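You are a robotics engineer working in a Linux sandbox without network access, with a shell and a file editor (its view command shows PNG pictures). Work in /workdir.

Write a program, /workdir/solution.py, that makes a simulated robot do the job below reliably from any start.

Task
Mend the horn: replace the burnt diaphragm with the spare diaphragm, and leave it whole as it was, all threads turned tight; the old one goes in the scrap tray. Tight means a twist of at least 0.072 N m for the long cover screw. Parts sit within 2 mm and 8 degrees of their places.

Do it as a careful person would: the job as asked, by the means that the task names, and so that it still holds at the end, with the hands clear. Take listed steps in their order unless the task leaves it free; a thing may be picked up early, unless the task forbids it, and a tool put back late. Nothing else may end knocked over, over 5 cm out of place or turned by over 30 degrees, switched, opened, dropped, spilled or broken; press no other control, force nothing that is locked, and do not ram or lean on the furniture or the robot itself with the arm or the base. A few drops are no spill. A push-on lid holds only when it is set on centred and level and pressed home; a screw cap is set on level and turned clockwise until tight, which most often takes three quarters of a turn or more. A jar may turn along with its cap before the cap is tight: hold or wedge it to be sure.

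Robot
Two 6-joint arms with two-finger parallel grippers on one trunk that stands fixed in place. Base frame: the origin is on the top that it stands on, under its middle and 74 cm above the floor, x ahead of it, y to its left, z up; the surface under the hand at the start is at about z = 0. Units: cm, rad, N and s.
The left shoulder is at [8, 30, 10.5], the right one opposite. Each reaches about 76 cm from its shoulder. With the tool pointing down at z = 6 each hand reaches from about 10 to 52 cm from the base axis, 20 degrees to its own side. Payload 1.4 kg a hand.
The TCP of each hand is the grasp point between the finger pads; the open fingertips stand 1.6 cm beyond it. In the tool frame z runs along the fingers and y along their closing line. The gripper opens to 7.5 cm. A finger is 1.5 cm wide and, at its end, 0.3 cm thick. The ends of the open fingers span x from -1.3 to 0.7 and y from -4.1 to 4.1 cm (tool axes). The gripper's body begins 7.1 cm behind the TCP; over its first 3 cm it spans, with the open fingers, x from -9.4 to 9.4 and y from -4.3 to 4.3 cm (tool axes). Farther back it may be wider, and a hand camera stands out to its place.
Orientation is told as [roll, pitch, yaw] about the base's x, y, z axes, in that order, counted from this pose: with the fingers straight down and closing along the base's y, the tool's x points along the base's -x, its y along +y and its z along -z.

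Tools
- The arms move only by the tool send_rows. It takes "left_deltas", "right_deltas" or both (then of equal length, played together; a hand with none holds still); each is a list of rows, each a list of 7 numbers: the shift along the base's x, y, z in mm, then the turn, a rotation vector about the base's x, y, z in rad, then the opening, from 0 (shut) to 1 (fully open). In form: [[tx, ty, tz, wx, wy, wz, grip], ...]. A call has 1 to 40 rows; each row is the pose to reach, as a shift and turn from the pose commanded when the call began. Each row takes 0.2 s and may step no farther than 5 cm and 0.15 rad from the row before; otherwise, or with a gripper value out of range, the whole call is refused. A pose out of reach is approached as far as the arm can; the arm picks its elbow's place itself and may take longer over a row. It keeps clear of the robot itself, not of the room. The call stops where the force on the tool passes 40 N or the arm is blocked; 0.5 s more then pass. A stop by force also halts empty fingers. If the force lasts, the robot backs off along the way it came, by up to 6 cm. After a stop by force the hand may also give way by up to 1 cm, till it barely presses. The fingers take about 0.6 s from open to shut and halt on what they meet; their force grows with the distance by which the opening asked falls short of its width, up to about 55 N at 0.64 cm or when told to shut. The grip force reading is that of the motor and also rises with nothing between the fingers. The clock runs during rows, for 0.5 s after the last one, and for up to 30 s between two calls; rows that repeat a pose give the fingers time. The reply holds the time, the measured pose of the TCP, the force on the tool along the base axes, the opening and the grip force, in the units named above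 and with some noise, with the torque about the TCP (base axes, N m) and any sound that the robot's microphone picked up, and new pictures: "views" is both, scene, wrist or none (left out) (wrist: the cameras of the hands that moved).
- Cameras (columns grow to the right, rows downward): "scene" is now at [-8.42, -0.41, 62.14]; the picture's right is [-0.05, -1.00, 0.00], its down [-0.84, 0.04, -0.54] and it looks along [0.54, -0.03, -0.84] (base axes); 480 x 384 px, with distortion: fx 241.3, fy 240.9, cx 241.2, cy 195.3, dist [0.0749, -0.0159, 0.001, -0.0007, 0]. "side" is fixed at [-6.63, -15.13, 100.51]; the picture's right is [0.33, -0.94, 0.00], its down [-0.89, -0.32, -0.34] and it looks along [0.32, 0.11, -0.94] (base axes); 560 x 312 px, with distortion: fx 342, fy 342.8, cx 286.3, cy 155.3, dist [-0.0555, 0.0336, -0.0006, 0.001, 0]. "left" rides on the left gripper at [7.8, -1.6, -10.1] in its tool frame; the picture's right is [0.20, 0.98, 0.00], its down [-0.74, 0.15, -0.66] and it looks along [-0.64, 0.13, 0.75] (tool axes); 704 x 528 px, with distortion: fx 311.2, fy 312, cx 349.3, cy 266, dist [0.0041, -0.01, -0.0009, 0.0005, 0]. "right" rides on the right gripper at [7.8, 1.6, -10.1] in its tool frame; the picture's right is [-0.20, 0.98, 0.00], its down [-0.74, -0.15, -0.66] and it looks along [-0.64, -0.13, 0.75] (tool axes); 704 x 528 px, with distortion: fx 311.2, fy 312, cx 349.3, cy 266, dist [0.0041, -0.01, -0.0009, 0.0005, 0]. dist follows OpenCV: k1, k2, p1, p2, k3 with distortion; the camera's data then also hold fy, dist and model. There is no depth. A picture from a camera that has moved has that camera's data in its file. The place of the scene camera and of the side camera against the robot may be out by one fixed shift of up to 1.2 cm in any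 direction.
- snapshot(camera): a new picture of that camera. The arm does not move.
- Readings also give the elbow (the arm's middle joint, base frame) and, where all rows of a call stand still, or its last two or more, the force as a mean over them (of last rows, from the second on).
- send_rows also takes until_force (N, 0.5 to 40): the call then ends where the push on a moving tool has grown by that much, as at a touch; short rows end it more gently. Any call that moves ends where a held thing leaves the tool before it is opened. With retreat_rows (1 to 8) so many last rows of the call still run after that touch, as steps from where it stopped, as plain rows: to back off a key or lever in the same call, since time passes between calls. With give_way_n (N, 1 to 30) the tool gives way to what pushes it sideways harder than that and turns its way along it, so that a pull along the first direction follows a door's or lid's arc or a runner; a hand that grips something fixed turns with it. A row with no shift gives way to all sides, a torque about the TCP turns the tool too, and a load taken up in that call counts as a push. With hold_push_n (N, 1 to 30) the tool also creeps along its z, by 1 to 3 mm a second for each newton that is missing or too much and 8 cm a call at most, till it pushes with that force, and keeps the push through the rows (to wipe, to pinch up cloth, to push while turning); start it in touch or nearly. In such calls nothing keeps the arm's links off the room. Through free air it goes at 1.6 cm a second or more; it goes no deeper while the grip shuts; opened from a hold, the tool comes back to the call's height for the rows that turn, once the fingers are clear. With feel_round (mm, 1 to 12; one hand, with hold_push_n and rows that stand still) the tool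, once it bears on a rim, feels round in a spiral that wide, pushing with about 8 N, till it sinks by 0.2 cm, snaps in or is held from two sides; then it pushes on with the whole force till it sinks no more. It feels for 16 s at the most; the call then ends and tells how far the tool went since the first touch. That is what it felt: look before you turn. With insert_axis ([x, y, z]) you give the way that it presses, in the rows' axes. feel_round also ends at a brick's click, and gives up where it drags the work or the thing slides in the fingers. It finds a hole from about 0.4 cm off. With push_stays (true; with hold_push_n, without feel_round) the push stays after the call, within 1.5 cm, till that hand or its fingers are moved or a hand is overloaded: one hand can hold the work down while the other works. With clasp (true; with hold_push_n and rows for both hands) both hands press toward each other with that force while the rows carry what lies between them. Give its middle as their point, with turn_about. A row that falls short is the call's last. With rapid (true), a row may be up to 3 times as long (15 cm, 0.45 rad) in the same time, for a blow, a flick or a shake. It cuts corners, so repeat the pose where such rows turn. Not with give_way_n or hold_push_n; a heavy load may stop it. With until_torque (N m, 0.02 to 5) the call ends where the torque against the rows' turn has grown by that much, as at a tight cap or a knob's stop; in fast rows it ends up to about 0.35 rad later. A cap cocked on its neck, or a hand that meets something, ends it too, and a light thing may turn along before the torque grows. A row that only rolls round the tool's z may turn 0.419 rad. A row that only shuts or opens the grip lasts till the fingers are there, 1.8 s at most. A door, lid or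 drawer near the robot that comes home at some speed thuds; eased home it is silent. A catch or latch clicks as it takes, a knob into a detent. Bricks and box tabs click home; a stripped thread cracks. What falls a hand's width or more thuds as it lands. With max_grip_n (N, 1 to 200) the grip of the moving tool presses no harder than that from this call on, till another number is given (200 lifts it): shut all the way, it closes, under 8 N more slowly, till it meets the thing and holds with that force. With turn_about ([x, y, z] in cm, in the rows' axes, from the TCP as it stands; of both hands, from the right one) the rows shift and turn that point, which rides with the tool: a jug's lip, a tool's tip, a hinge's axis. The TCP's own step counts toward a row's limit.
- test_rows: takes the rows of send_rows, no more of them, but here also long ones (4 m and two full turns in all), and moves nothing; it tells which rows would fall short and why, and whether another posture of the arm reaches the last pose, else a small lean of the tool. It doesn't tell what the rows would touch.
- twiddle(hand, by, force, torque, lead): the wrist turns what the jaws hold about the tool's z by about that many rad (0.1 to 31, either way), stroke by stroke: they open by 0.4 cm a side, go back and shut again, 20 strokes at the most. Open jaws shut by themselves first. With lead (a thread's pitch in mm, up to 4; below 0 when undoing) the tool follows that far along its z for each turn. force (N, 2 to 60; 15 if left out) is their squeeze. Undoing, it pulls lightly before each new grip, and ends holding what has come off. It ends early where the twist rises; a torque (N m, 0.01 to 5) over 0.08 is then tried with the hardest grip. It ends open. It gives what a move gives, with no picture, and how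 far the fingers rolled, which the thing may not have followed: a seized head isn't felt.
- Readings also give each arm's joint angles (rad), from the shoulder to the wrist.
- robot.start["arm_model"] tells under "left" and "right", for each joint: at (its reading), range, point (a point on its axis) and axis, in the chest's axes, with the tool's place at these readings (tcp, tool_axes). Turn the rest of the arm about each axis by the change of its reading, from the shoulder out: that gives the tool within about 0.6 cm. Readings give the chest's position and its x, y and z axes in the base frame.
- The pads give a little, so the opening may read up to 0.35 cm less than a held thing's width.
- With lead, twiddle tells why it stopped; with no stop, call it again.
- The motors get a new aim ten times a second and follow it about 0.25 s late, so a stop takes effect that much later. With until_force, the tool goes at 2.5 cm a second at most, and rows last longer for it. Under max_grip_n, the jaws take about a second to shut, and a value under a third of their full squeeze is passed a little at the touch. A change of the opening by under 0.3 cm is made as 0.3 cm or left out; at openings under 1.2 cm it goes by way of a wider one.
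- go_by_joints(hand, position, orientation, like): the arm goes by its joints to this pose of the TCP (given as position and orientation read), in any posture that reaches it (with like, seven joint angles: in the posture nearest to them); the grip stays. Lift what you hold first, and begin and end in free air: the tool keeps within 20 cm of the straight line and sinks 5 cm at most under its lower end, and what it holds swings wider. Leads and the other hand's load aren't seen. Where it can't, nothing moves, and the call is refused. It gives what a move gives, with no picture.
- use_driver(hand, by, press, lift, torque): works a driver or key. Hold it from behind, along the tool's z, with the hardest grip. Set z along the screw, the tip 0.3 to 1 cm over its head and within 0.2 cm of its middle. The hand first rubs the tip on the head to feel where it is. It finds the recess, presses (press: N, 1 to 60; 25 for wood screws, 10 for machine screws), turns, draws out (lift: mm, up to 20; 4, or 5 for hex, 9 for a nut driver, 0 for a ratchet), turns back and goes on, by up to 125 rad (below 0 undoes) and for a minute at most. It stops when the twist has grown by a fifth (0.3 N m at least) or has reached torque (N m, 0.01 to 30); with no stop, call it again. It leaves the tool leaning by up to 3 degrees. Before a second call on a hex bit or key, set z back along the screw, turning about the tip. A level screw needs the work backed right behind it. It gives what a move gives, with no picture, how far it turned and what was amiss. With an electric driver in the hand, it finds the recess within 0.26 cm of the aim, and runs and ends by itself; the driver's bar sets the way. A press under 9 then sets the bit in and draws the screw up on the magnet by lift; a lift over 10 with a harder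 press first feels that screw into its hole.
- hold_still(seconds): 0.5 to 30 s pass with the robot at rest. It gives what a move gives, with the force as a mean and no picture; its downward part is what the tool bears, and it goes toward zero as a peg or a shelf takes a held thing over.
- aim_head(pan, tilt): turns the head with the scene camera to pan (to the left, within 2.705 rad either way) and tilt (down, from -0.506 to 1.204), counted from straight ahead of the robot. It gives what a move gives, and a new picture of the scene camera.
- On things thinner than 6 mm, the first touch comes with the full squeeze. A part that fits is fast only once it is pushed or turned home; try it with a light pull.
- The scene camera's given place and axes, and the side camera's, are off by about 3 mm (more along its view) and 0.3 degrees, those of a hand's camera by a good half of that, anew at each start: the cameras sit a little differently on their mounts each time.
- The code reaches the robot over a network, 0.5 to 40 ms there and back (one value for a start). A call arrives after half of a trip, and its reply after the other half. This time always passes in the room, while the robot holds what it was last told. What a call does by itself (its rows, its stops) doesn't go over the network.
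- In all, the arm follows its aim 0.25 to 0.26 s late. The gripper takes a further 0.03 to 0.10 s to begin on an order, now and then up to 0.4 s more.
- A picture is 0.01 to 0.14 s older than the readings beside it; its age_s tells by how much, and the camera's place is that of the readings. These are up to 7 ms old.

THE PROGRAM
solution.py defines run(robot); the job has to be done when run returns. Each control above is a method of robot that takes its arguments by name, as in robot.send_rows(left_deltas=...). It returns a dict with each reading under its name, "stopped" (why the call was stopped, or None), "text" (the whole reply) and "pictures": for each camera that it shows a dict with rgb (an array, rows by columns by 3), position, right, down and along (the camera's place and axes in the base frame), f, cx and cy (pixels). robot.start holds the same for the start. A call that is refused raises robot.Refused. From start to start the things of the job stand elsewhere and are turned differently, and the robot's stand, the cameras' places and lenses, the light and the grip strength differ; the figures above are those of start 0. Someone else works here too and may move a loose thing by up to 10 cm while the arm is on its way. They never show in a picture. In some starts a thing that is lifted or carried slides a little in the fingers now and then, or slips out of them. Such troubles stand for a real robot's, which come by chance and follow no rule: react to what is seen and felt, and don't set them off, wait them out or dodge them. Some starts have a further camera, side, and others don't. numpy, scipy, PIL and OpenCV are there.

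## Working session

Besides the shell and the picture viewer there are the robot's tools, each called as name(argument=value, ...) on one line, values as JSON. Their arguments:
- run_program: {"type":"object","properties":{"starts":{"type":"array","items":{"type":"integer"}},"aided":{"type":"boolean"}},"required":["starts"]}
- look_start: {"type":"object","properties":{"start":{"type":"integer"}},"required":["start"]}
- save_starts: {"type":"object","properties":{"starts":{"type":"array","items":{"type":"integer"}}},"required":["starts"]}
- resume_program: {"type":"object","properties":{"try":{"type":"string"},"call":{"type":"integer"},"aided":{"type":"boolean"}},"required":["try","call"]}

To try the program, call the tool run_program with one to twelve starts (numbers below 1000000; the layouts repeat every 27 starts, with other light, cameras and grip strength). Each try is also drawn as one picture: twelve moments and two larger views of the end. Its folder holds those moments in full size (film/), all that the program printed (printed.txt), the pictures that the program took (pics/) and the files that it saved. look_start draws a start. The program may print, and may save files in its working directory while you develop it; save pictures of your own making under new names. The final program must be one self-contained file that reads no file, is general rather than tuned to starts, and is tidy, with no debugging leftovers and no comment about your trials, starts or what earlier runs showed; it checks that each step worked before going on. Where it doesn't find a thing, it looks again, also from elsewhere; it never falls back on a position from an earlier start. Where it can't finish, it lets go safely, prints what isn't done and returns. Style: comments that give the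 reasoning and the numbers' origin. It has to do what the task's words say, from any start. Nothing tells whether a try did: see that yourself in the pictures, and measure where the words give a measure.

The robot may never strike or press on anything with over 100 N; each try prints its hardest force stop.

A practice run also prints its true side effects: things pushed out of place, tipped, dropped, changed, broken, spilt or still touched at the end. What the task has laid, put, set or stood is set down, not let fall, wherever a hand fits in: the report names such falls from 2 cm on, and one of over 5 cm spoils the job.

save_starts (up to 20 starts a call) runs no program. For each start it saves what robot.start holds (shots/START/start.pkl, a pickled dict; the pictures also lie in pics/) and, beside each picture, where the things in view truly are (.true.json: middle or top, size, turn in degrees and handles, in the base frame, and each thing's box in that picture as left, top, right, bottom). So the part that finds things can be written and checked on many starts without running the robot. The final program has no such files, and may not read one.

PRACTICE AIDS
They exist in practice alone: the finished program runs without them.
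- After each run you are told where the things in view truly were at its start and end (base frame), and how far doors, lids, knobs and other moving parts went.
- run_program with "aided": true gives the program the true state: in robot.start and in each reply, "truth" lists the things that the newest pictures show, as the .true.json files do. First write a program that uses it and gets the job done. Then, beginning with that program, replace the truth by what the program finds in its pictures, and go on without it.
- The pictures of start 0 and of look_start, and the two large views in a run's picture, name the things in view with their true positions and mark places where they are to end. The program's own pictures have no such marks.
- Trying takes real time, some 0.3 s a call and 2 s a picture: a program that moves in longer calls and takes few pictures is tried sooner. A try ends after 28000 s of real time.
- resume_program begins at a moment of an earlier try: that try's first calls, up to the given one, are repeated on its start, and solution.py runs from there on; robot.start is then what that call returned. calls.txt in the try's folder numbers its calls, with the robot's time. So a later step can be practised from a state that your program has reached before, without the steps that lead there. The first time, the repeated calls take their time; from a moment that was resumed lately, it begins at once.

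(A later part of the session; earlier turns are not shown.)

run_program(starts=[201,206,300,301,302,303,304,305,306,307,308,309], aided=true)

```text
start 201: the program ran to its end; ended at 829 s after 517 calls; force stops 0; side effects: none; picture: runs/085_start201/film.png
truly, at the start (base frame, cm): spare diaphragm middle [15.5, 0.4, 0.8], turned 167.0 degrees; blue driver cover middle [33.2, 5.0, 9.8], turned -90.0 degrees; scrap top [33.8, 33.0, 0.4], turned -90.0 degrees; way bar (green end pushed in: it drives in; red: o middle [37.8, -27.3, 10.8], slid to -0.5 (shut -0.5, open 0.5); scrap tray middle [33.8, 33.0, 1.5], turned -90.0 degrees; electric cross screwdriver middle [37.8, -27.7, 15.9], turned -16.0 degrees; tool block middle [41.6, -29.2, 3.5], turned -19.0 degrees; cross screwdriver middle [45.7, -30.6, 10.1], turned -19.0 degrees; spirit bottle middle [18.3, -23.0, 4.1], turned -91.0 degrees; screw block middle [21.8, 21.0, 1.3], turned -90.0 degrees; speaker horn middle [32.8, 5.0, 4.2], turned -90.0 degrees; pink packing pad middle [23.3, -13.0, 0.4], turned -90.0 degrees; leaflet middle [56.9, 3.8, 13.3], turned -105.0 degrees
truly, at the end (base frame, cm): spare diaphragm middle [32.7, 5.0, 8.6], turned -90.0 degrees; blue driver cover middle [33.2, 4.9, 9.8], turned -90.0 degrees; long cover screw middle [30.7, 8.4, 9.0], turned 170.0 degrees; long cover screw middle [30.7, 1.3, 9.0], turned -145.0 degrees; burnt diaphragm middle [34.0, 33.4, 1.2], turned -30.0 degrees; scrap top [33.8, 33.0, 0.4], turned -90.0 degrees; electric cross screwdriver middle [37.6, -27.5, 15.9], turned -15.0 degrees; way bar (green end pushed in: it drives in; red: o middle [37.4, -28.1, 10.9], slid to 0.5 (shut -0.5, open 0.5); spirit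 bottle middle [18.3, -23.0, 4.1], turned -91.0 degrees; electric cross screwdriver shaft middle [37.5, -27.7, 5.5], turned to 8202.1 degrees (shut 0.0, open 360.0); cross screwdriver middle [45.6, -30.5, 10.1], turned -19.0 degrees; screw block middle [21.8, 21.0, 1.3], turned -90.0 degrees; scrap tray middle [33.8, 33.0, 1.5], turned -90.0 degrees; tool block middle [41.5, -29.2, 3.5], turned -19.0 degrees; pink packing pad middle [23.3, -13.0, 0.4], turned -90.0 degrees; speaker horn middle [32.7, 4.9, 4.2], turned -90.0 degrees
truly, parts that move: way bar (green end pushed in: it drives in; red: o slides from -5 (shut) to 5 (open) mm: -5 at the start, -5 to 5 on the way, 5 at the end; electric cross screwdriver shaft turns from 0 (shut) to 360 (open) degrees: 0.1 at the start, 0.1 to 14084.4 on the way, 8202.1 at the end
[end] 0.8
[turn] driver [ 0. -0. -0. -1.  1.  3.] ERR [-14.5  -4.9  -0.1] mm tilt [-0.2 -0.1]
=== DONE call 517 t 829.0 real 1097
X 0 M 0 pick False 0 seat False 0 sink 7 run_driver 6 hunt 0

start 206: the program ran to its end; ended at 784 s after 493 calls; force stops 0; side effects: none; picture: runs/085_start206/film.png
truly, at the start (base frame, cm): spare diaphragm middle [37.7, -33.1, 0.8], turned 106.0 degrees; blue driver cover middle [33.2, -15.0, 9.8], turned -90.0 degrees; scrap top [33.8, 13.0, 0.4], turned -90.0 degrees; cross screwdriver middle [42.2, -44.4, 10.1], turned 18.0 degrees; way bar (green end pushed in: it drives in; red: o middle [34.1, -46.4, 10.8], slid to -0.5 (shut -0.5, open 0.5); speaker horn middle [32.8, -15.0, 4.2], turned -90.0 degrees; tool block middle [38.3, -45.7, 3.5], turned 18.0 degrees; electric cross screwdriver middle [34.3, -46.9, 15.9], turned 18.0 degrees; electric cross screwdriver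 shaft middle [34.3, -46.9, 5.5], turned to 0.1 degrees (shut 0.0, open 360.0); pink packing pad middle [23.3, -33.0, 0.4], turned -90.0 degrees; scrap tray middle [33.8, 13.0, 1.5], turned -90.0 degrees; leaflet middle [62.2, -20.2, 13.3], turned -89.0 degrees; spirit bottle middle [18.3, -43.0, 4.1], turned -91.0 degrees; screw block middle [21.8, 1.0, 1.3], turned -90.0 degrees
truly, at the end (base frame, cm): spare diaphragm middle [32.7, -15.0, 8.6], turned -91.0 degrees; blue driver cover middle [33.1, -15.1, 9.8], turned -91.0 degrees; long cover screw middle [36.8, -15.1, 9.0], turned 114.0 degrees; long cover screw middle [30.7, -11.5, 9.0], turned -4.0 degrees; burnt diaphragm middle [34.2, 13.0, 1.2], turned -62.0 degrees; scrap top [34.0, 12.9, 0.4], turned -90.0 degrees; electric cross screwdriver middle [34.5, -47.1, 15.9], turned 18.0 degrees; way bar (green end pushed in: it drives in; red: o middle [34.5, -47.5, 10.8], slid to 0.5 (shut -0.5, open 0.5); pink packing pad middle [23.3, -33.0, 0.4], turned -90.0 degrees; spirit bottle middle [18.3, -43.0, 4.1], turned -91.0 degrees; cross screwdriver middle [42.2, -44.4, 10.1], turned 18.0 degrees; speaker horn middle [32.7, -15.0, 4.2], turned -91.0 degrees; electric cross screwdriver shaft middle [34.3, -47.0, 5.5], turned to 8054.7 degrees (shut 0.0, open 360.0); tool block middle [38.3, -45.7, 3.5], turned 18.0 degrees; scrap tray middle [34.0, 12.9, 1.5], turned -90.0 degrees; screw block middle [21.8, 1.0, 1.3], turned -90.0 degrees
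truly, parts that move: way bar (green end pushed in: it drives in; red: o slides from -5 (shut) to 5 (open) mm: -5 at the start, -5 to 5 on the way, 5 at the end; electric cross screwdriver shaft turns from 0 (shut) to 360 (open) degrees: 0.1 at the start, 0.1 to 13833.7 on the way, 8054.7 at the end
[end] -1.7
=== DONE call 493 t 784.3 real 1037
X 0 M 0 pick False 0 seat False 0 sink 6 run_driver 6 hunt 0

start 300: the program ran to its end; ended at 955 s after 627 calls; force stops 0; side effects: hn drivers power is still touched; picture: runs/085_start300/film.png
truly, at the start (base frame, cm): spare diaphragm middle [44.2, -12.4, 0.8], turned 105.0 degrees; blue driver cover middle [33.2, -15.0, 9.8], turned -90.0 degrees; scrap top [33.8, 13.0, 0.4], turned -90.0 degrees; cross screwdriver middle [43.8, -44.3, 10.1], turned 4.0 degrees; way bar (green end pushed in: it drives in; red: o middle [35.4, -44.3, 10.8], slid to -0.5 (shut -0.5, open 0.5); electric cross screwdriver middle [35.5, -44.8, 15.9], turned 4.0 degrees; electric cross screwdriver shaft middle [35.4, -44.9, 5.5], turned to 0.1 degrees (shut 0.0, open 360.0); tool block middle [39.7, -44.6, 3.5], turned 4.0 degrees; speaker horn middle [32.8, -15.0, 4.2], turned -90.0 degrees; scrap tray middle [33.8, 13.0, 1.5], turned -90.0 degrees; pink packing pad middle [23.3, -33.0, 0.4], turned -90.0 degrees; leaflet middle [61.4, -22.2, 13.3], turned -88.0 degrees; spirit bottle middle [18.3, -43.0, 4.1], turned -91.0 degrees; screw block middle [21.8, 1.0, 1.3], turned -90.0 degrees
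truly, at the end (base frame, cm): spare diaphragm middle [32.7, -14.9, 8.6], turned -90.0 degrees; blue driver cover middle [33.2, -15.0, 9.8], turned -90.0 degrees; long cover screw middle [36.8, -15.0, 9.0], turned -133.0 degrees; long cover screw middle [17.9, -13.5, 0.3], turned -70.0 degrees; burnt diaphragm middle [34.2, 13.0, 1.2], turned -62.0 degrees; scrap top [33.9, 12.9, 0.4], turned -90.0 degrees; electric cross screwdriver middle [30.1, -11.7, 27.8], turned 38.0 degrees; way bar (green end pushed in: it drives in; red: o middle [30.6, -12.0, 22.8], slid to 0.5 (shut -0.5, open 0.5); electric cross screwdriver shaft middle [30.5, -11.5, 17.4], turned to 10183.8 degrees (shut 0.0, open 360.0); screw block middle [21.8, 1.0, 1.3], turned -90.0 degrees; speaker horn middle [32.7, -15.0, 4.2], turned -90.0 degrees; scrap tray middle [33.9, 12.9, 1.5], turned -90.0 degrees; pink packing pad middle [23.3, -33.0, 0.4], turned -90.0 degrees; leaflet middle [61.4, -22.2, 13.3], turned -88.0 degrees; cross screwdriver middle [43.8, -44.3, 10.1], turned 4.0 degrees; spirit bottle middle [18.3, -43.0, 4.1], turned -91.0 degrees
truly, parts that move: way bar (green end pushed in: it drives in; red: o slides from -5 (shut) to 5 (open) mm: -5 at the start, -5 to 5 on the way, 5 at the end; electric cross screwdriver shaft turns from 0 (shut) to 360 (open) degrees: 0.1 at the start, 0.1 to 14103.7 on the way, 10183.8 at the end
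[end] -0.3
FAILED tighten the cover screws GiveUp('screw 2 is missing or could not be turned')
['main_', '<lambda>', 'drive_all', 'drive']
X 0 M 1 pick False 0 seat False 0 sink 14 run_driver 5 hunt 0

start 301: the program ran to its end; ended at 973 s after 648 calls; force stops 0; side effects: none; picture: runs/085_start301/film.png
truly, at the start (base frame, cm): spare diaphragm middle [14.6, -21.0, 0.8], turned 101.0 degrees; blue driver cover middle [28.2, -15.0, 9.8], turned -90.0 degrees; scrap top [28.8, 13.0, 0.4], turned -90.0 degrees; leaflet middle [51.2, -16.9, 13.3], turned -97.0 degrees; speaker horn middle [27.8, -15.0, 4.2], turned -90.0 degrees; scrap tray middle [28.8, 13.0, 1.5], turned -90.0 degrees; cross screwdriver middle [42.1, -45.2, 10.1], turned -4.0 degrees; electric cross screwdriver middle [33.9, -44.6, 15.9], turned -4.0 degrees; tool block middle [38.0, -44.9, 3.5], turned -4.0 degrees; pink packing pad middle [18.3, -33.0, 0.4], turned -90.0 degrees; spirit bottle middle [13.3, -43.0, 4.1], turned -91.0 degrees; screw block middle [16.8, 1.0, 1.3], turned -90.0 degrees
truly, at the end (base frame, cm): spare diaphragm middle [27.5, -15.2, 8.6], turned -94.0 degrees; blue driver cover middle [28.0, -15.3, 9.8], turned -92.0 degrees; long cover screw middle [31.6, -15.3, 9.0], turned -18.0 degrees; long cover screw middle [25.5, -11.6, 9.0], turned 103.0 degrees; burnt diaphragm middle [29.3, 12.8, 1.2], turned -65.0 degrees; scrap top [28.8, 13.0, 0.4], turned -90.0 degrees; electric cross screwdriver middle [33.9, -44.9, 15.9], turned -4.0 degrees; way bar (green end pushed in: it drives in; red: o middle [33.8, -45.3, 10.8], slid to 0.5 (shut -0.5, open 0.5); pink packing pad middle [18.3, -33.0, 0.4], turned -90.0 degrees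; speaker horn middle [27.5, -15.2, 4.2], turned -92.0 degrees; electric cross screwdriver shaft middle [33.8, -44.7, 5.5], turned to 12436.1 degrees (shut 0.0, open 360.0); cross screwdriver middle [42.1, -45.2, 10.1], turned -4.0 degrees; spirit bottle middle [13.3, -43.0, 4.1], turned -91.0 degrees; tool block middle [38.0, -44.9, 3.5], turned -4.0 degrees; scrap tray middle [28.8, 13.0, 1.5], turned -90.0 degrees; leaflet middle [51.2, -16.9, 13.3], turned -97.0 degrees
truly, parts that move: way bar (green end pushed in: it drives in; red: o slides from -5 (shut) to 5 (open) mm: -5 at the start, -5 to 5 on the way, 5 at the end; electric cross screwdriver shaft turns from 0 (shut) to 360 (open) degrees: 0.1 at the start, 0.1 to 18358.2 on the way, 12436.1 at the end
[end] -0.8
=== DONE call 648 t 973.1 real 1245
X 0 M 0 pick False 0 seat False 1 sink 8 run_driver 7 hunt 0

start 302: the program ran to its end; ended at 815 s after 522 calls; force stops 0; side effects: none; picture: runs/085_start302/film.png
truly, at the start (base frame, cm): spare diaphragm middle [40.4, -26.7, 0.8], turned 146.0 degrees; blue driver cover middle [38.2, -10.0, 9.8], turned -90.0 degrees; scrap top [38.8, 18.0, 0.4], turned -90.0 degrees; cross screwdriver middle [41.0, -39.4, 10.1], turned 13.0 degrees; way bar (green end pushed in: it drives in; red: o middle [32.8, -40.7, 10.8], slid to -0.5 (shut -0.5, open 0.5); tool block middle [37.0, -40.3, 3.5], turned 13.0 degrees; electric cross screwdriver middle [32.9, -41.1, 15.9], turned 13.0 degrees; electric cross screwdriver shaft middle [32.9, -41.2, 5.5], turned to 0.1 degrees (shut 0.0, open 360.0); scrap tray middle [38.8, 18.0, 1.5], turned -90.0 degrees; pink packing pad middle [28.3, -28.0, 0.4], turned -90.0 degrees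; spirit bottle middle [23.3, -38.0, 4.1], turned -91.0 degrees; speaker horn middle [37.8, -10.0, 4.2], turned -90.0 degrees; leaflet middle [63.5, -15.4, 13.3], turned -95.0 degrees; screw block middle [26.8, 6.0, 1.3], turned -90.0 degrees
truly, at the end (base frame, cm): spare diaphragm middle [37.6, -10.1, 8.6], turned -90.0 degrees; blue driver cover middle [37.9, -10.1, 9.8], turned -91.0 degrees; long cover screw middle [41.7, -10.2, 9.0], turned -74.0 degrees; long cover screw middle [35.6, -6.5, 9.0], turned -167.0 degrees; long cover screw middle [35.4, -13.6, 9.0], turned 3.0 degrees; burnt diaphragm middle [38.6, 18.3, 1.2], turned -57.0 degrees; scrap top [38.8, 18.0, 0.4], turned -90.0 degrees; electric cross screwdriver middle [32.9, -41.6, 15.9], turned 14.0 degrees; way bar (green end pushed in: it drives in; red: o middle [32.9, -42.0, 10.8], slid to 0.5 (shut -0.5, open 0.5); cross screwdriver middle [40.8, -39.5, 10.1], turned 13.0 degrees; spirit bottle middle [23.3, -38.0, 4.1], turned -91.0 degrees; electric cross screwdriver shaft middle [32.7, -41.4, 5.5], turned to 8249.8 degrees (shut 0.0, open 360.0); pink packing pad middle [28.3, -28.0, 0.4], turned -90.0 degrees; tool block middle [36.8, -40.4, 3.5], turned 13.0 degrees; scrap tray middle [38.8, 18.0, 1.5], turned -90.0 degrees; speaker horn middle [37.6, -10.1, 4.2], turned -92.0 degrees
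truly, parts that move: way bar (green end pushed in: it drives in; red: o slides from -5 (shut) to 5 (open) mm: -5 at the start, -5 to 5 on the way, 5 at the end; electric cross screwdriver shaft turns from 0 (shut) to 360 (open) degrees: 0.1 at the start, 0.1 to 14189.7 on the way, 8249.8 at the end
[end] -0.4
=== DONE call 522 t 814.7 real 1108
X 0 M 0 pick False 0 seat False 0 sink 6 run_driver 6 hunt 0

start 303: the program ran to its end; ended at 797 s after 499 calls; force stops 0; side effects: none; picture: runs/085_start303/film.png
truly, at the start (base frame, cm): spare diaphragm middle [25.5, -8.3, 0.8], turned 79.0 degrees; blue driver cover middle [38.2, -10.0, 9.8], turned -90.0 degrees; long cover screw middle [41.9, -10.0, 9.0], turned -90.0 degrees; long cover screw middle [35.8, -13.6, 9.0], turned -90.0 degrees; scrap top [38.8, 18.0, 0.4], turned -90.0 degrees; speaker horn middle [37.8, -10.0, 4.2], turned -90.0 degrees; way bar (green end pushed in: it drives in; red: o middle [42.6, -36.1, 10.8], slid to -0.5 (shut -0.5, open 0.5); scrap tray middle [38.8, 18.0, 1.5], turned -90.0 degrees; electric cross screwdriver middle [42.8, -36.5, 15.9], turned 26.0 degrees; cross screwdriver middle [50.3, -33.0, 10.1], turned 26.0 degrees; electric cross screwdriver shaft middle [42.8, -36.6, 5.5], turned to 0.1 degrees (shut 0.0, open 360.0); pink packing pad middle [28.3, -28.0, 0.4], turned -90.0 degrees; tool block middle [46.6, -34.8, 3.5], turned 26.0 degrees; spirit bottle middle [23.3, -38.0, 4.1], turned -91.0 degrees; screw block middle [26.8, 6.0, 1.3], turned -90.0 degrees; leaflet middle [66.8, -1.6, 13.3], turned -91.0 degrees
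truly, at the end (base frame, cm): spare diaphragm middle [37.5, -10.0, 8.6], turned -91.0 degrees; blue driver cover middle [38.0, -10.1, 9.8], turned -90.0 degrees; long cover screw middle [41.6, -10.1, 9.0], turned 71.0 degrees; long cover screw middle [35.5, -6.5, 9.0], turned -83.0 degrees; long cover screw middle [35.5, -13.6, 9.0], turned 71.0 degrees; burnt diaphragm middle [38.7, 18.3, 1.2], turned -57.0 degrees; scrap top [38.8, 18.0, 0.4], turned -90.0 degrees; electric cross screwdriver middle [42.9, -37.0, 15.9], turned 28.0 degrees; spirit bottle middle [23.3, -38.0, 4.1], turned -91.0 degrees; way bar (green end pushed in: it drives in; red: o middle [43.1, -37.3, 10.8], slid to 0.5 (shut -0.5, open 0.5); pink packing pad middle [28.3, -28.0, 0.4], turned -90.0 degrees; electric cross screwdriver shaft middle [42.8, -36.7, 5.5], turned to 8217.2 degrees (shut 0.0, open 360.0); cross screwdriver middle [50.3, -33.0, 10.1], turned 26.0 degrees; scrap tray middle [38.8, 18.0, 1.5], turned -90.0 degrees; tool block middle [46.6, -34.8, 3.5], turned 26.0 degrees; speaker horn middle [37.5, -10.1, 4.2], turned -90.0 degrees
truly, parts that move: way bar (green end pushed in: it drives in; red: o slides from -5 (shut) to 5 (open) mm: -5 at the start, -5 to 5 on the way, 5 at the end; electric cross screwdriver shaft turns from 0 (shut) to 360 (open) degrees: 0.1 at the start, 0.1 to 14152.3 on the way, 8217.2 at the end
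[end] -0.8
=== DONE call 499 t 797.0 real 1077
X 0 M 0 pick False 0 seat False 0 sink 6 run_driver 6 hunt 0

start 304: the program ran to its end; ended at 817 s after 536 calls; force stops 0; side effects: none; picture: runs/085_start304/film.png
truly, at the start (base frame, cm): spare diaphragm middle [21.9, -14.8, 1.3], turned -164.0 degrees; blue driver cover middle [38.2, -10.0, 9.8], turned -90.0 degrees; scrap top [38.8, 18.0, 0.4], turned -90.0 degrees; electric cross screwdriver middle [44.3, -40.4, 15.9], turned 1.0 degrees; electric cross screwdriver shaft middle [44.2, -40.5, 5.5], turned to 0.1 degrees (shut 0.0, open 360.0); scrap tray middle [38.8, 18.0, 1.5], turned -90.0 degrees; tool block middle [48.5, -40.5, 3.5], turned 1.0 degrees; cross screwdriver middle [52.6, -40.4, 10.1], turned 1.0 degrees; spirit bottle middle [23.3, -38.0, 4.1], turned -91.0 degrees; speaker horn middle [37.8, -10.0, 4.2], turned -90.0 degrees; pink packing pad middle [19.3, -20.4, 0.4], turned -83.0 degrees; leaflet middle [62.8, -12.4, 13.3], turned -99.0 degrees; screw block middle [26.8, 6.0, 1.3], turned -90.0 degrees
truly, at the end (base frame, cm): spare diaphragm middle [37.8, -10.1, 8.6], turned -90.0 degrees; blue driver cover middle [38.2, -10.1, 9.8], turned -91.0 degrees; long cover screw middle [41.8, -10.1, 9.0], turned -48.0 degrees; long cover screw middle [35.7, -6.5, 9.0], turned 43.0 degrees; long cover screw middle [35.7, -13.6, 9.0], turned 124.0 degrees; burnt diaphragm middle [38.7, 18.4, 1.2], turned -58.0 degrees; scrap top [38.8, 18.0, 0.4], turned -90.0 degrees; spirit bottle middle [23.3, -38.0, 4.1], turned -91.0 degrees; electric cross screwdriver middle [44.4, -40.8, 15.9], turned 1.0 degrees; way bar (green end pushed in: it drives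 in; red: o middle [44.3, -41.2, 10.8], slid to 0.5 (shut -0.5, open 0.5); pink packing pad middle [19.3, -20.4, 0.4], turned -83.0 degrees; electric cross screwdriver shaft middle [44.2, -40.5, 5.5], turned to 8638.5 degrees (shut 0.0, open 360.0); scrap tray middle [38.8, 18.0, 1.5], turned -90.0 degrees; speaker horn middle [37.7, -10.0, 4.2], turned -90.0 degrees; cross screwdriver middle [52.6, -40.4, 10.1], turned 1.0 degrees; tool block middle [48.4, -40.5, 3.5], turned 1.0 degrees
truly, parts that move: electric cross screwdriver shaft turns from 0 (shut) to 360 (open) degrees: 0.1 at the start, 0.1 to 14517.7 on the way, 8638.5 at the end; way bar (green end pushed in: it drives in; red: o slides from -5 (shut) to 5 (open) mm: -5 at the start, -5 to 5 on the way, 5 at the end
[end] 0.2
=== DONE call 536 t 816.6 real 1092
X 1 M 0 pick False 0 seat False 0 sink 6 run_driver 6 hunt 0

start 305: the program ran to its end; ended at 915 s after 573 calls; force stops 0; side effects: none; picture: runs/085_start305/film.png
truly, at the start (base frame, cm): spare diaphragm middle [13.0, -17.1, 0.8], turned 150.0 degrees; blue driver cover middle [33.2, -10.0, 9.8], turned -90.0 degrees; long cover screw middle [36.9, -10.0, 9.0], turned -90.0 degrees; scrap top [33.8, 18.0, 0.4], turned -90.0 degrees; way bar (green end pushed in: it drives in; red: o middle [38.1, -37.8, 10.8], slid to -0.5 (shut -0.5, open 0.5); speaker horn middle [32.8, -10.0, 4.2], turned -90.0 degrees; electric cross screwdriver middle [38.1, -38.2, 15.9], turned -3.0 degrees; scrap tray middle [33.8, 18.0, 1.5], turned -90.0 degrees; electric cross screwdriver shaft middle [38.0, -38.3, 5.5], turned to 0.1 degrees (shut 0.0, open 360.0); cross screwdriver middle [46.3, -38.9, 10.1], turned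 -3.0 degrees; tool block middle [42.2, -38.6, 3.5], turned -3.0 degrees; pink packing pad middle [23.3, -28.0, 0.4], turned -90.0 degrees; leaflet middle [56.2, -8.6, 13.3], turned -96.0 degrees; spirit bottle middle [18.3, -38.0, 4.1], turned -91.0 degrees; screw block middle [21.8, 6.0, 1.3], turned -90.0 degrees
truly, at the end (base frame, cm): spare diaphragm middle [32.7, -10.0, 8.6], turned -90.0 degrees; blue driver cover middle [33.1, -10.0, 9.8], turned -91.0 degrees; long cover screw middle [36.8, -10.1, 9.0], turned 174.0 degrees; long cover screw middle [30.7, -6.4, 9.0], turned -87.0 degrees; long cover screw middle [30.6, -13.5, 9.0], turned -62.0 degrees; burnt diaphragm middle [34.3, 17.9, 1.2], turned -53.0 degrees; scrap top [33.8, 18.0, 0.4], turned -90.0 degrees; electric cross screwdriver middle [38.2, -38.6, 15.9], turned -3.0 degrees; way bar (green end pushed in: it drives in; red: o middle [38.1, -39.0, 10.8], slid to 0.5 (shut -0.5, open 0.5); spirit bottle middle [18.3, -38.0, 4.1], turned -91.0 degrees; pink packing pad middle [23.3, -28.0, 0.4], turned -90.0 degrees; electric cross screwdriver shaft middle [38.0, -38.4, 5.5], turned to 8051.4 degrees (shut 0.0, open 360.0); cross screwdriver middle [46.3, -38.9, 10.1], turned -3.0 degrees; scrap tray middle [33.8, 18.0, 1.5], turned -90.0 degrees; tool block middle [42.2, -38.6, 3.5], turned -3.0 degrees; speaker horn middle [32.7, -10.0, 4.2], turned -91.0 degrees
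truly, parts that move: way bar (green end pushed in: it drives in; red: o slides from -5 (shut) to 5 (open) mm: -5 at the start, -5 to 5 on the way, 5 at the end; electric cross screwdriver shaft turns from 0 (shut) to 360 (open) degrees: 0.1 at the start, 0.1 to 13906.9 on the way, 8051.4 at the end
[end] -0.1
   !! STOPPED 263 send_rows stopped in row 7 (left hand): the held thing left the tool; the commanded pose is now the measured one
the burnt diaphragm slipped out of the left hand; looking for it
=== DONE call 573 t 915.3 real 1184
X 1 M 1 pick False 0 seat False 0 sink 6 run_driver 6 hunt 3

start 306: the program ran to its end; ended at 812 s after 525 calls; force stops 0; side effects: none; picture: runs/085_start306/film.png
truly, at the start (base frame, cm): spare diaphragm middle [40.1, -13.5, 0.8], turned -74.0 degrees; blue driver cover middle [28.2, -10.0, 9.8], turned -90.0 degrees; scrap top [28.8, 18.0, 0.4], turned -90.0 degrees; scrap tray middle [28.8, 18.0, 1.5], turned -90.0 degrees; electric cross screwdriver middle [25.7, -42.5, 15.9], turned -29.0 degrees; tool block middle [29.2, -44.6, 3.5], turned -29.0 degrees; leaflet middle [57.0, -12.4, 13.3], turned -87.0 degrees; speaker horn middle [27.8, -10.0, 4.2], turned -90.0 degrees; pink packing pad middle [18.3, -28.0, 0.4], turned -90.0 degrees; screw block middle [16.8, 6.0, 1.3], turned -90.0 degrees
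truly, at the end (base frame, cm): spare diaphragm middle [27.7, -10.1, 8.6], turned -91.0 degrees; blue driver cover middle [28.1, -10.1, 9.8], turned -91.0 degrees; long cover screw middle [31.8, -10.1, 9.0], turned 67.0 degrees; long cover screw middle [25.7, -6.5, 9.0], turned -82.0 degrees; burnt diaphragm middle [29.2, 17.8, 1.2], turned -57.0 degrees; scrap top [29.0, 17.9, 0.4], turned -90.0 degrees; electric cross screwdriver middle [25.6, -42.8, 15.9], turned -29.0 degrees; way bar (green end pushed in: it drives in; red: o middle [25.3, -43.1, 10.8], slid to 0.5 (shut -0.5, open 0.5); cross screwdriver middle [32.8, -46.6, 10.1], turned -29.0 degrees; electric cross screwdriver shaft middle [25.5, -42.6, 5.5], turned to 6251.9 degrees (shut 0.0, open 360.0); spirit bottle middle [13.3, -38.0, 4.1], turned -91.0 degrees; pink packing pad middle [18.3, -28.0, 0.4], turned -90.0 degrees; tool block middle [29.2, -44.6, 3.5], turned -29.0 degrees; scrap tray middle [29.0, 17.9, 1.5], turned -90.0 degrees; speaker horn middle [27.7, -10.1, 4.2], turned -91.0 degrees; screw block middle [16.8, 6.0, 1.3], turned -90.0 degrees
truly, parts that move: way bar (green end pushed in: it drives in; red: o slides from -5 (shut) to 5 (open) mm: -5 at the start, -5 to 5 on the way, 5 at the end; electric cross screwdriver shaft turns from 0 (shut) to 360 (open) degrees: 0.1 at the start, 0.1 to 12069.5 on the way, 6251.9 at the end
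[end] -0.5
=== DONE call 525 t 811.7 real 1084
X 1 M 0 pick False 0 seat False 0 sink 6 run_driver 6 hunt 0

start 307: the program ran to its end; ended at 820 s after 515 calls; force stops 0; side effects: none; picture: runs/085_start307/film.png
truly, at the start (base frame, cm): spare diaphragm middle [47.8, -8.3, 0.8], turned 86.0 degrees; blue driver cover middle [33.2, -15.0, 9.8], turned -90.0 degrees; long cover screw middle [36.9, -15.0, 9.0], turned -90.0 degrees; long cover screw middle [30.8, -18.6, 9.0], turned -90.0 degrees; scrap top [33.8, 13.0, 0.4], turned -90.0 degrees; speaker horn middle [32.8, -15.0, 4.2], turned -90.0 degrees; cross screwdriver middle [45.6, -37.6, 10.1], turned 15.0 degrees; way bar (green end pushed in: it drives in; red: o middle [37.5, -39.2, 10.8], slid to -0.5 (shut -0.5, open 0.5); electric cross screwdriver middle [37.6, -39.7, 15.9], turned 15.0 degrees; tool block middle [41.7, -38.7, 3.5], turned 15.0 degrees; electric cross screwdriver shaft middle [37.6, -39.8, 5.5], turned to 0.1 degrees (shut 0.0, open 360.0); scrap tray middle [33.8, 13.0, 1.5], turned -90.0 degrees; pink packing pad middle [23.3, -33.0, 0.4], turned -90.0 degrees; leaflet middle [63.2, -15.0, 13.3], turned -90.0 degrees; spirit bottle middle [18.3, -43.0, 4.1], turned -91.0 degrees; screw block middle [21.8, 1.0, 1.3], turned -90.0 degrees
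truly, at the end (base frame, cm): spare diaphragm middle [32.7, -15.0, 8.6], turned -91.0 degrees; blue driver cover middle [33.1, -15.1, 9.8], turned -92.0 degrees; long cover screw middle [36.8, -15.1, 9.0], turned 23.0 degrees; long cover screw middle [30.7, -11.5, 9.0], turned 52.0 degrees; long cover screw middle [30.6, -18.6, 9.0], turned -139.0 degrees; burnt diaphragm middle [34.2, 12.9, 1.2], turned -62.0 degrees; scrap top [33.9, 12.9, 0.4], turned -90.0 degrees; electric cross screwdriver middle [37.8, -39.9, 15.9], turned 16.0 degrees; way bar (green end pushed in: it drives in; red: o middle [37.8, -40.4, 10.8], slid to 0.5 (shut -0.5, open 0.5); pink packing pad middle [23.3, -33.0, 0.4], turned -90.0 degrees; cross screwdriver middle [45.6, -37.6, 10.1], turned 15.0 degrees; electric cross screwdriver shaft middle [37.6, -39.8, 5.5], turned to 9547.6 degrees (shut 0.0, open 360.0); spirit bottle middle [18.3, -43.0, 4.1], turned -91.0 degrees; speaker horn middle [32.7, -15.0, 4.2], turned -91.0 degrees; tool block middle [41.7, -38.7, 3.5], turned 15.0 degrees; scrap tray middle [33.9, 12.9, 1.5], turned -90.0 degrees
truly, parts that move: way bar (green end pushed in: it drives in; red: o slides from -5 (shut) to 5 (open) mm: -5 at the start, -5 to 5 on the way, 5 at the end; electric cross screwdriver shaft turns from 0 (shut) to 360 (open) degrees: 0.1 at the start, 0.1 to 15463.2 on the way, 9547.6 at the end
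[end] -0.6
=== DONE call 515 t 819.5 real 1083
X 0 M 0 pick False 0 seat False 0 sink 6 run_driver 6 hunt 0

start 308: the program ran to its end; ended at 933 s after 565 calls; force stops 0; side effects: none; picture: runs/085_start308/film.png
truly, at the start (base frame, cm): spare diaphragm middle [20.1, -10.7, 1.6], turned -167.0 degrees; blue driver cover middle [33.2, 5.0, 9.8], turned -90.0 degrees; scrap top [33.8, 33.0, 0.4], turned -90.0 degrees; scrap tray middle [33.8, 33.0, 1.5], turned -90.0 degrees; way bar (green end pushed in: it drives in; red: o middle [40.6, -23.9, 10.8], slid to -0.5 (shut -0.5, open 0.5); electric cross screwdriver middle [40.6, -24.3, 15.9], turned -12.0 degrees; electric cross screwdriver shaft middle [40.5, -24.4, 5.5], turned to 0.1 degrees (shut 0.0, open 360.0); spirit bottle middle [18.3, -23.0, 4.1], turned -91.0 degrees; tool block middle [44.6, -25.3, 3.5], turned -12.0 degrees; cross screwdriver middle [48.6, -26.2, 10.1], turned -12.0 degrees; screw block middle [21.8, 21.0, 1.3], turned -90.0 degrees; leaflet middle [57.8, 13.8, 13.3], turned -83.0 degrees; speaker horn middle [32.8, 5.0, 4.2], turned -90.0 degrees; pink packing pad middle [17.5, -12.4, 0.4], turned -121.0 degrees
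truly, at the end (base frame, cm): spare diaphragm middle [32.7, 4.9, 8.6], turned -91.0 degrees; blue driver cover middle [33.2, 5.0, 9.8], turned -91.0 degrees; long cover screw middle [36.8, 4.9, 9.0], turned -35.0 degrees; long cover screw middle [30.7, 8.5, 9.0], turned -79.0 degrees; long cover screw middle [30.6, 1.4, 9.0], turned -74.0 degrees; burnt diaphragm middle [33.4, 33.4, 1.2], turned -31.0 degrees; scrap top [33.8, 33.0, 0.4], turned -90.0 degrees; electric cross screwdriver middle [40.2, -24.4, 15.9], turned -10.0 degrees; way bar (green end pushed in: it drives in; red: o middle [40.2, -24.9, 10.9], slid to 0.5 (shut -0.5, open 0.5); spirit bottle middle [18.3, -23.0, 4.1], turned -91.0 degrees; screw block middle [21.8, 21.0, 1.3], turned -90.0 degrees; electric cross screwdriver shaft middle [40.4, -24.5, 5.5], turned to 8408.1 degrees (shut 0.0, open 360.0); scrap tray middle [33.8, 33.0, 1.5], turned -90.0 degrees; cross screwdriver middle [48.6, -26.2, 10.1], turned -12.0 degrees; tool block middle [44.6, -25.3, 3.5], turned -12.0 degrees; pink packing pad middle [17.5, -12.4, 0.4], turned -121.0 degrees
truly, parts that move: way bar (green end pushed in: it drives in; red: o slides from -5 (shut) to 5 (open) mm: -5 at the start, -5 to 5 on the way, 5 at the end; electric cross screwdriver shaft turns from 0 (shut) to 360 (open) degrees: 0.1 at the start, 0.1 to 14216.4 on the way, 8408.1 at the end
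[end] 0.7
=== DONE call 565 t 932.8 real 1149
X 2 M 3 pick False 0 seat False 0 sink 6 run_driver 6 hunt 1

start 309: the program ran to its end; ended at 1244 s after 792 calls; force stops 0; side effects: hn drivers power is still touched; picture: runs/085_start309/film.png
truly, at the start (base frame, cm): spare diaphragm middle [15.5, 0.4, 0.8], turned 167.0 degrees; blue driver cover middle [33.2, 5.0, 9.8], turned -90.0 degrees; scrap top [33.8, 33.0, 0.4], turned -90.0 degrees; scrap tray middle [33.8, 33.0, 1.5], turned -90.0 degrees; way bar (green end pushed in: it drives in; red: o middle [37.8, -27.3, 10.8], slid to -0.5 (shut -0.5, open 0.5); electric cross screwdriver middle [37.7, -27.7, 15.9], turned -19.0 degrees; tool block middle [41.6, -29.2, 3.5], turned -19.0 degrees; cross screwdriver middle [45.4, -30.5, 10.1], turned -19.0 degrees; spirit bottle middle [18.3, -23.0, 4.1], turned -91.0 degrees; screw block middle [21.8, 21.0, 1.3], turned -90.0 degrees; speaker horn middle [32.8, 5.0, 4.2], turned -90.0 degrees; pink packing pad middle [23.3, -13.0, 0.4], turned -90.0 degrees; leaflet middle [56.9, 3.8, 13.3], turned -105.0 degrees
truly, at the end (base frame, cm): spare diaphragm middle [32.7, 5.1, 8.6], turned -88.0 degrees; blue driver cover middle [33.0, 5.1, 9.8], turned -89.0 degrees; long cover screw middle [36.8, 5.2, 9.4], turned 170.0 degrees; long cover screw middle [30.6, 8.6, 9.4], turned 33.0 degrees; long cover screw middle [30.4, 2.2, 9.8], turned 114.0 degrees; burnt diaphragm middle [34.0, 33.3, 1.2], turned -31.0 degrees; scrap top [33.8, 33.0, 0.4], turned -90.0 degrees; electric cross screwdriver middle [30.2, 1.1, 28.0], turned 55.0 degrees; way bar (green end pushed in: it drives in; red: o middle [30.8, 0.9, 23.0],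 slid to 0.5 (shut -0.5, open 0.5); electric cross screwdriver shaft middle [30.5, 1.3, 17.7], turned to 14549.7 degrees (shut 0.0, open 360.0); speaker horn middle [32.7, 5.1, 4.2], turned -89.0 degrees; screw block middle [21.8, 21.0, 1.3], turned -90.0 degrees; scrap tray middle [33.8, 33.0, 1.5], turned -90.0 degrees; leaflet middle [56.9, 3.8, 13.3], turned -105.0 degrees; pink packing pad middle [23.3, -13.0, 0.4], turned -90.0 degrees; spirit bottle middle [18.3, -23.0, 4.1], turned -91.0 degrees
truly, parts that move: way bar (green end pushed in: it drives in; red: o slides from -5 (shut) to 5 (open) mm: -5 at the start, -5 to 5 on the way, 5 at the end; electric cross screwdriver shaft turns from 0 (shut) to 360 (open) degrees: 0.1 at the start, 0.1 to 14549.7 on the way, 14549.7 at the end
[end] 1.8
   !! STOPPED 495 send_rows stopped in row 1 (left hand): the held thing left the tool; the commanded pose is now the measured one
the cover slipped out of the left hand; looking for it
FAILED tighten the cover screws GiveUp('screw 3 is missing or could not be turned')
['main_', '<lambda>', 'drive_all', 'drive']
X 8 M 0 pick False 0 seat False 4 sink 12 run_driver 3 hunt 4
```

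```bash
cd /workdir; ls; ls runs | tail -30; wc -l src/*.py; python dev/relstat.py 085
```

```text
dev
pics
rings
runs
shots
solution.py
solution_072.py
src
src_bak1
src_bak2
src_bak3
src_bak4
src_bak5
src_bak6
src_bak7
src_bak8
src_old
src_pin
start0
v
074_start101
075_start101
075_start113
075_start114
075_start115
075_start201
075_start206
075_start58
075_start85
076_start201
077_start201
078_start201
079_start201
080_start201
081_start201
082_start201
083_start201
084_start201
085_start201
085_start206
085_start300
085_start301
085_start302
085_start303
085_start304
085_start305
085_start306
085_start307
085_start308
085_start309
    88 src/a_head.py
   505 src/b_vision.py
   454 src/c_arm.py
    65 src/d_models.py
   309 src/e_bench.py
   366 src/f_parts.py
   397 src/g_job.py
    17 src/h_run.py
  2201 total
085_201 -0.5 0.4 10.1 0.6 -0.1 -0.2 | 3 66 BAD
085_206 0.5 -0.5 9.4 0.3 -0.3 -0.0 | -107 23 -127 
085_300 -0.6 -0.8 10.0 0.4 -0.2 0.2 | 8 153 16 
085_301 -0.3 -0.2 8.2 0.3 -0.4 0.1 | -5 2 7 
085_302 -0.2 0.7 8.9 0.3 -0.3 -0.1 | 8 -8 
085_303 -0.6 0.2 10.9 0.3 -0.4 0.2 | -15 30 
085_304 -0.3 -0.2 10.8 -0.0 0.0 0.1 | 5 42 
085_305 -0.2 0.7 11.9 0.4 -0.3 -0.0 | -43 29 -135 
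085_306 -0.6 0.9 11.3 0.3 0.1 0.0 | 49 -22 18 
085_307 -0.2 0.3 12.3 0.4 -0.1 0.2 | 0 -19 0 
085_308 -0.9 0.4 11.4 0.1 -0.1 0.1 | 158 -39 BAD
085_309 0.4 0.2 10.9 0.0 0.1 0.0 | 58 -18 BAD
085_309 0.5 -0.0 11.4 0.0 0.2 0.0 | -80 -1t4 BAD
085_309 -0.6 0.9 10.3 0.3 -0.4 0.1 | -34 3t5 BAD
085_309 -0.9 0.5 9.8 0.4 -0.3 -0.1 | -3 -2t4 BAD
085_309 -0.8 0.9 10.2 0.3 -0.2 0.1 | 33 1t4 BAD
```

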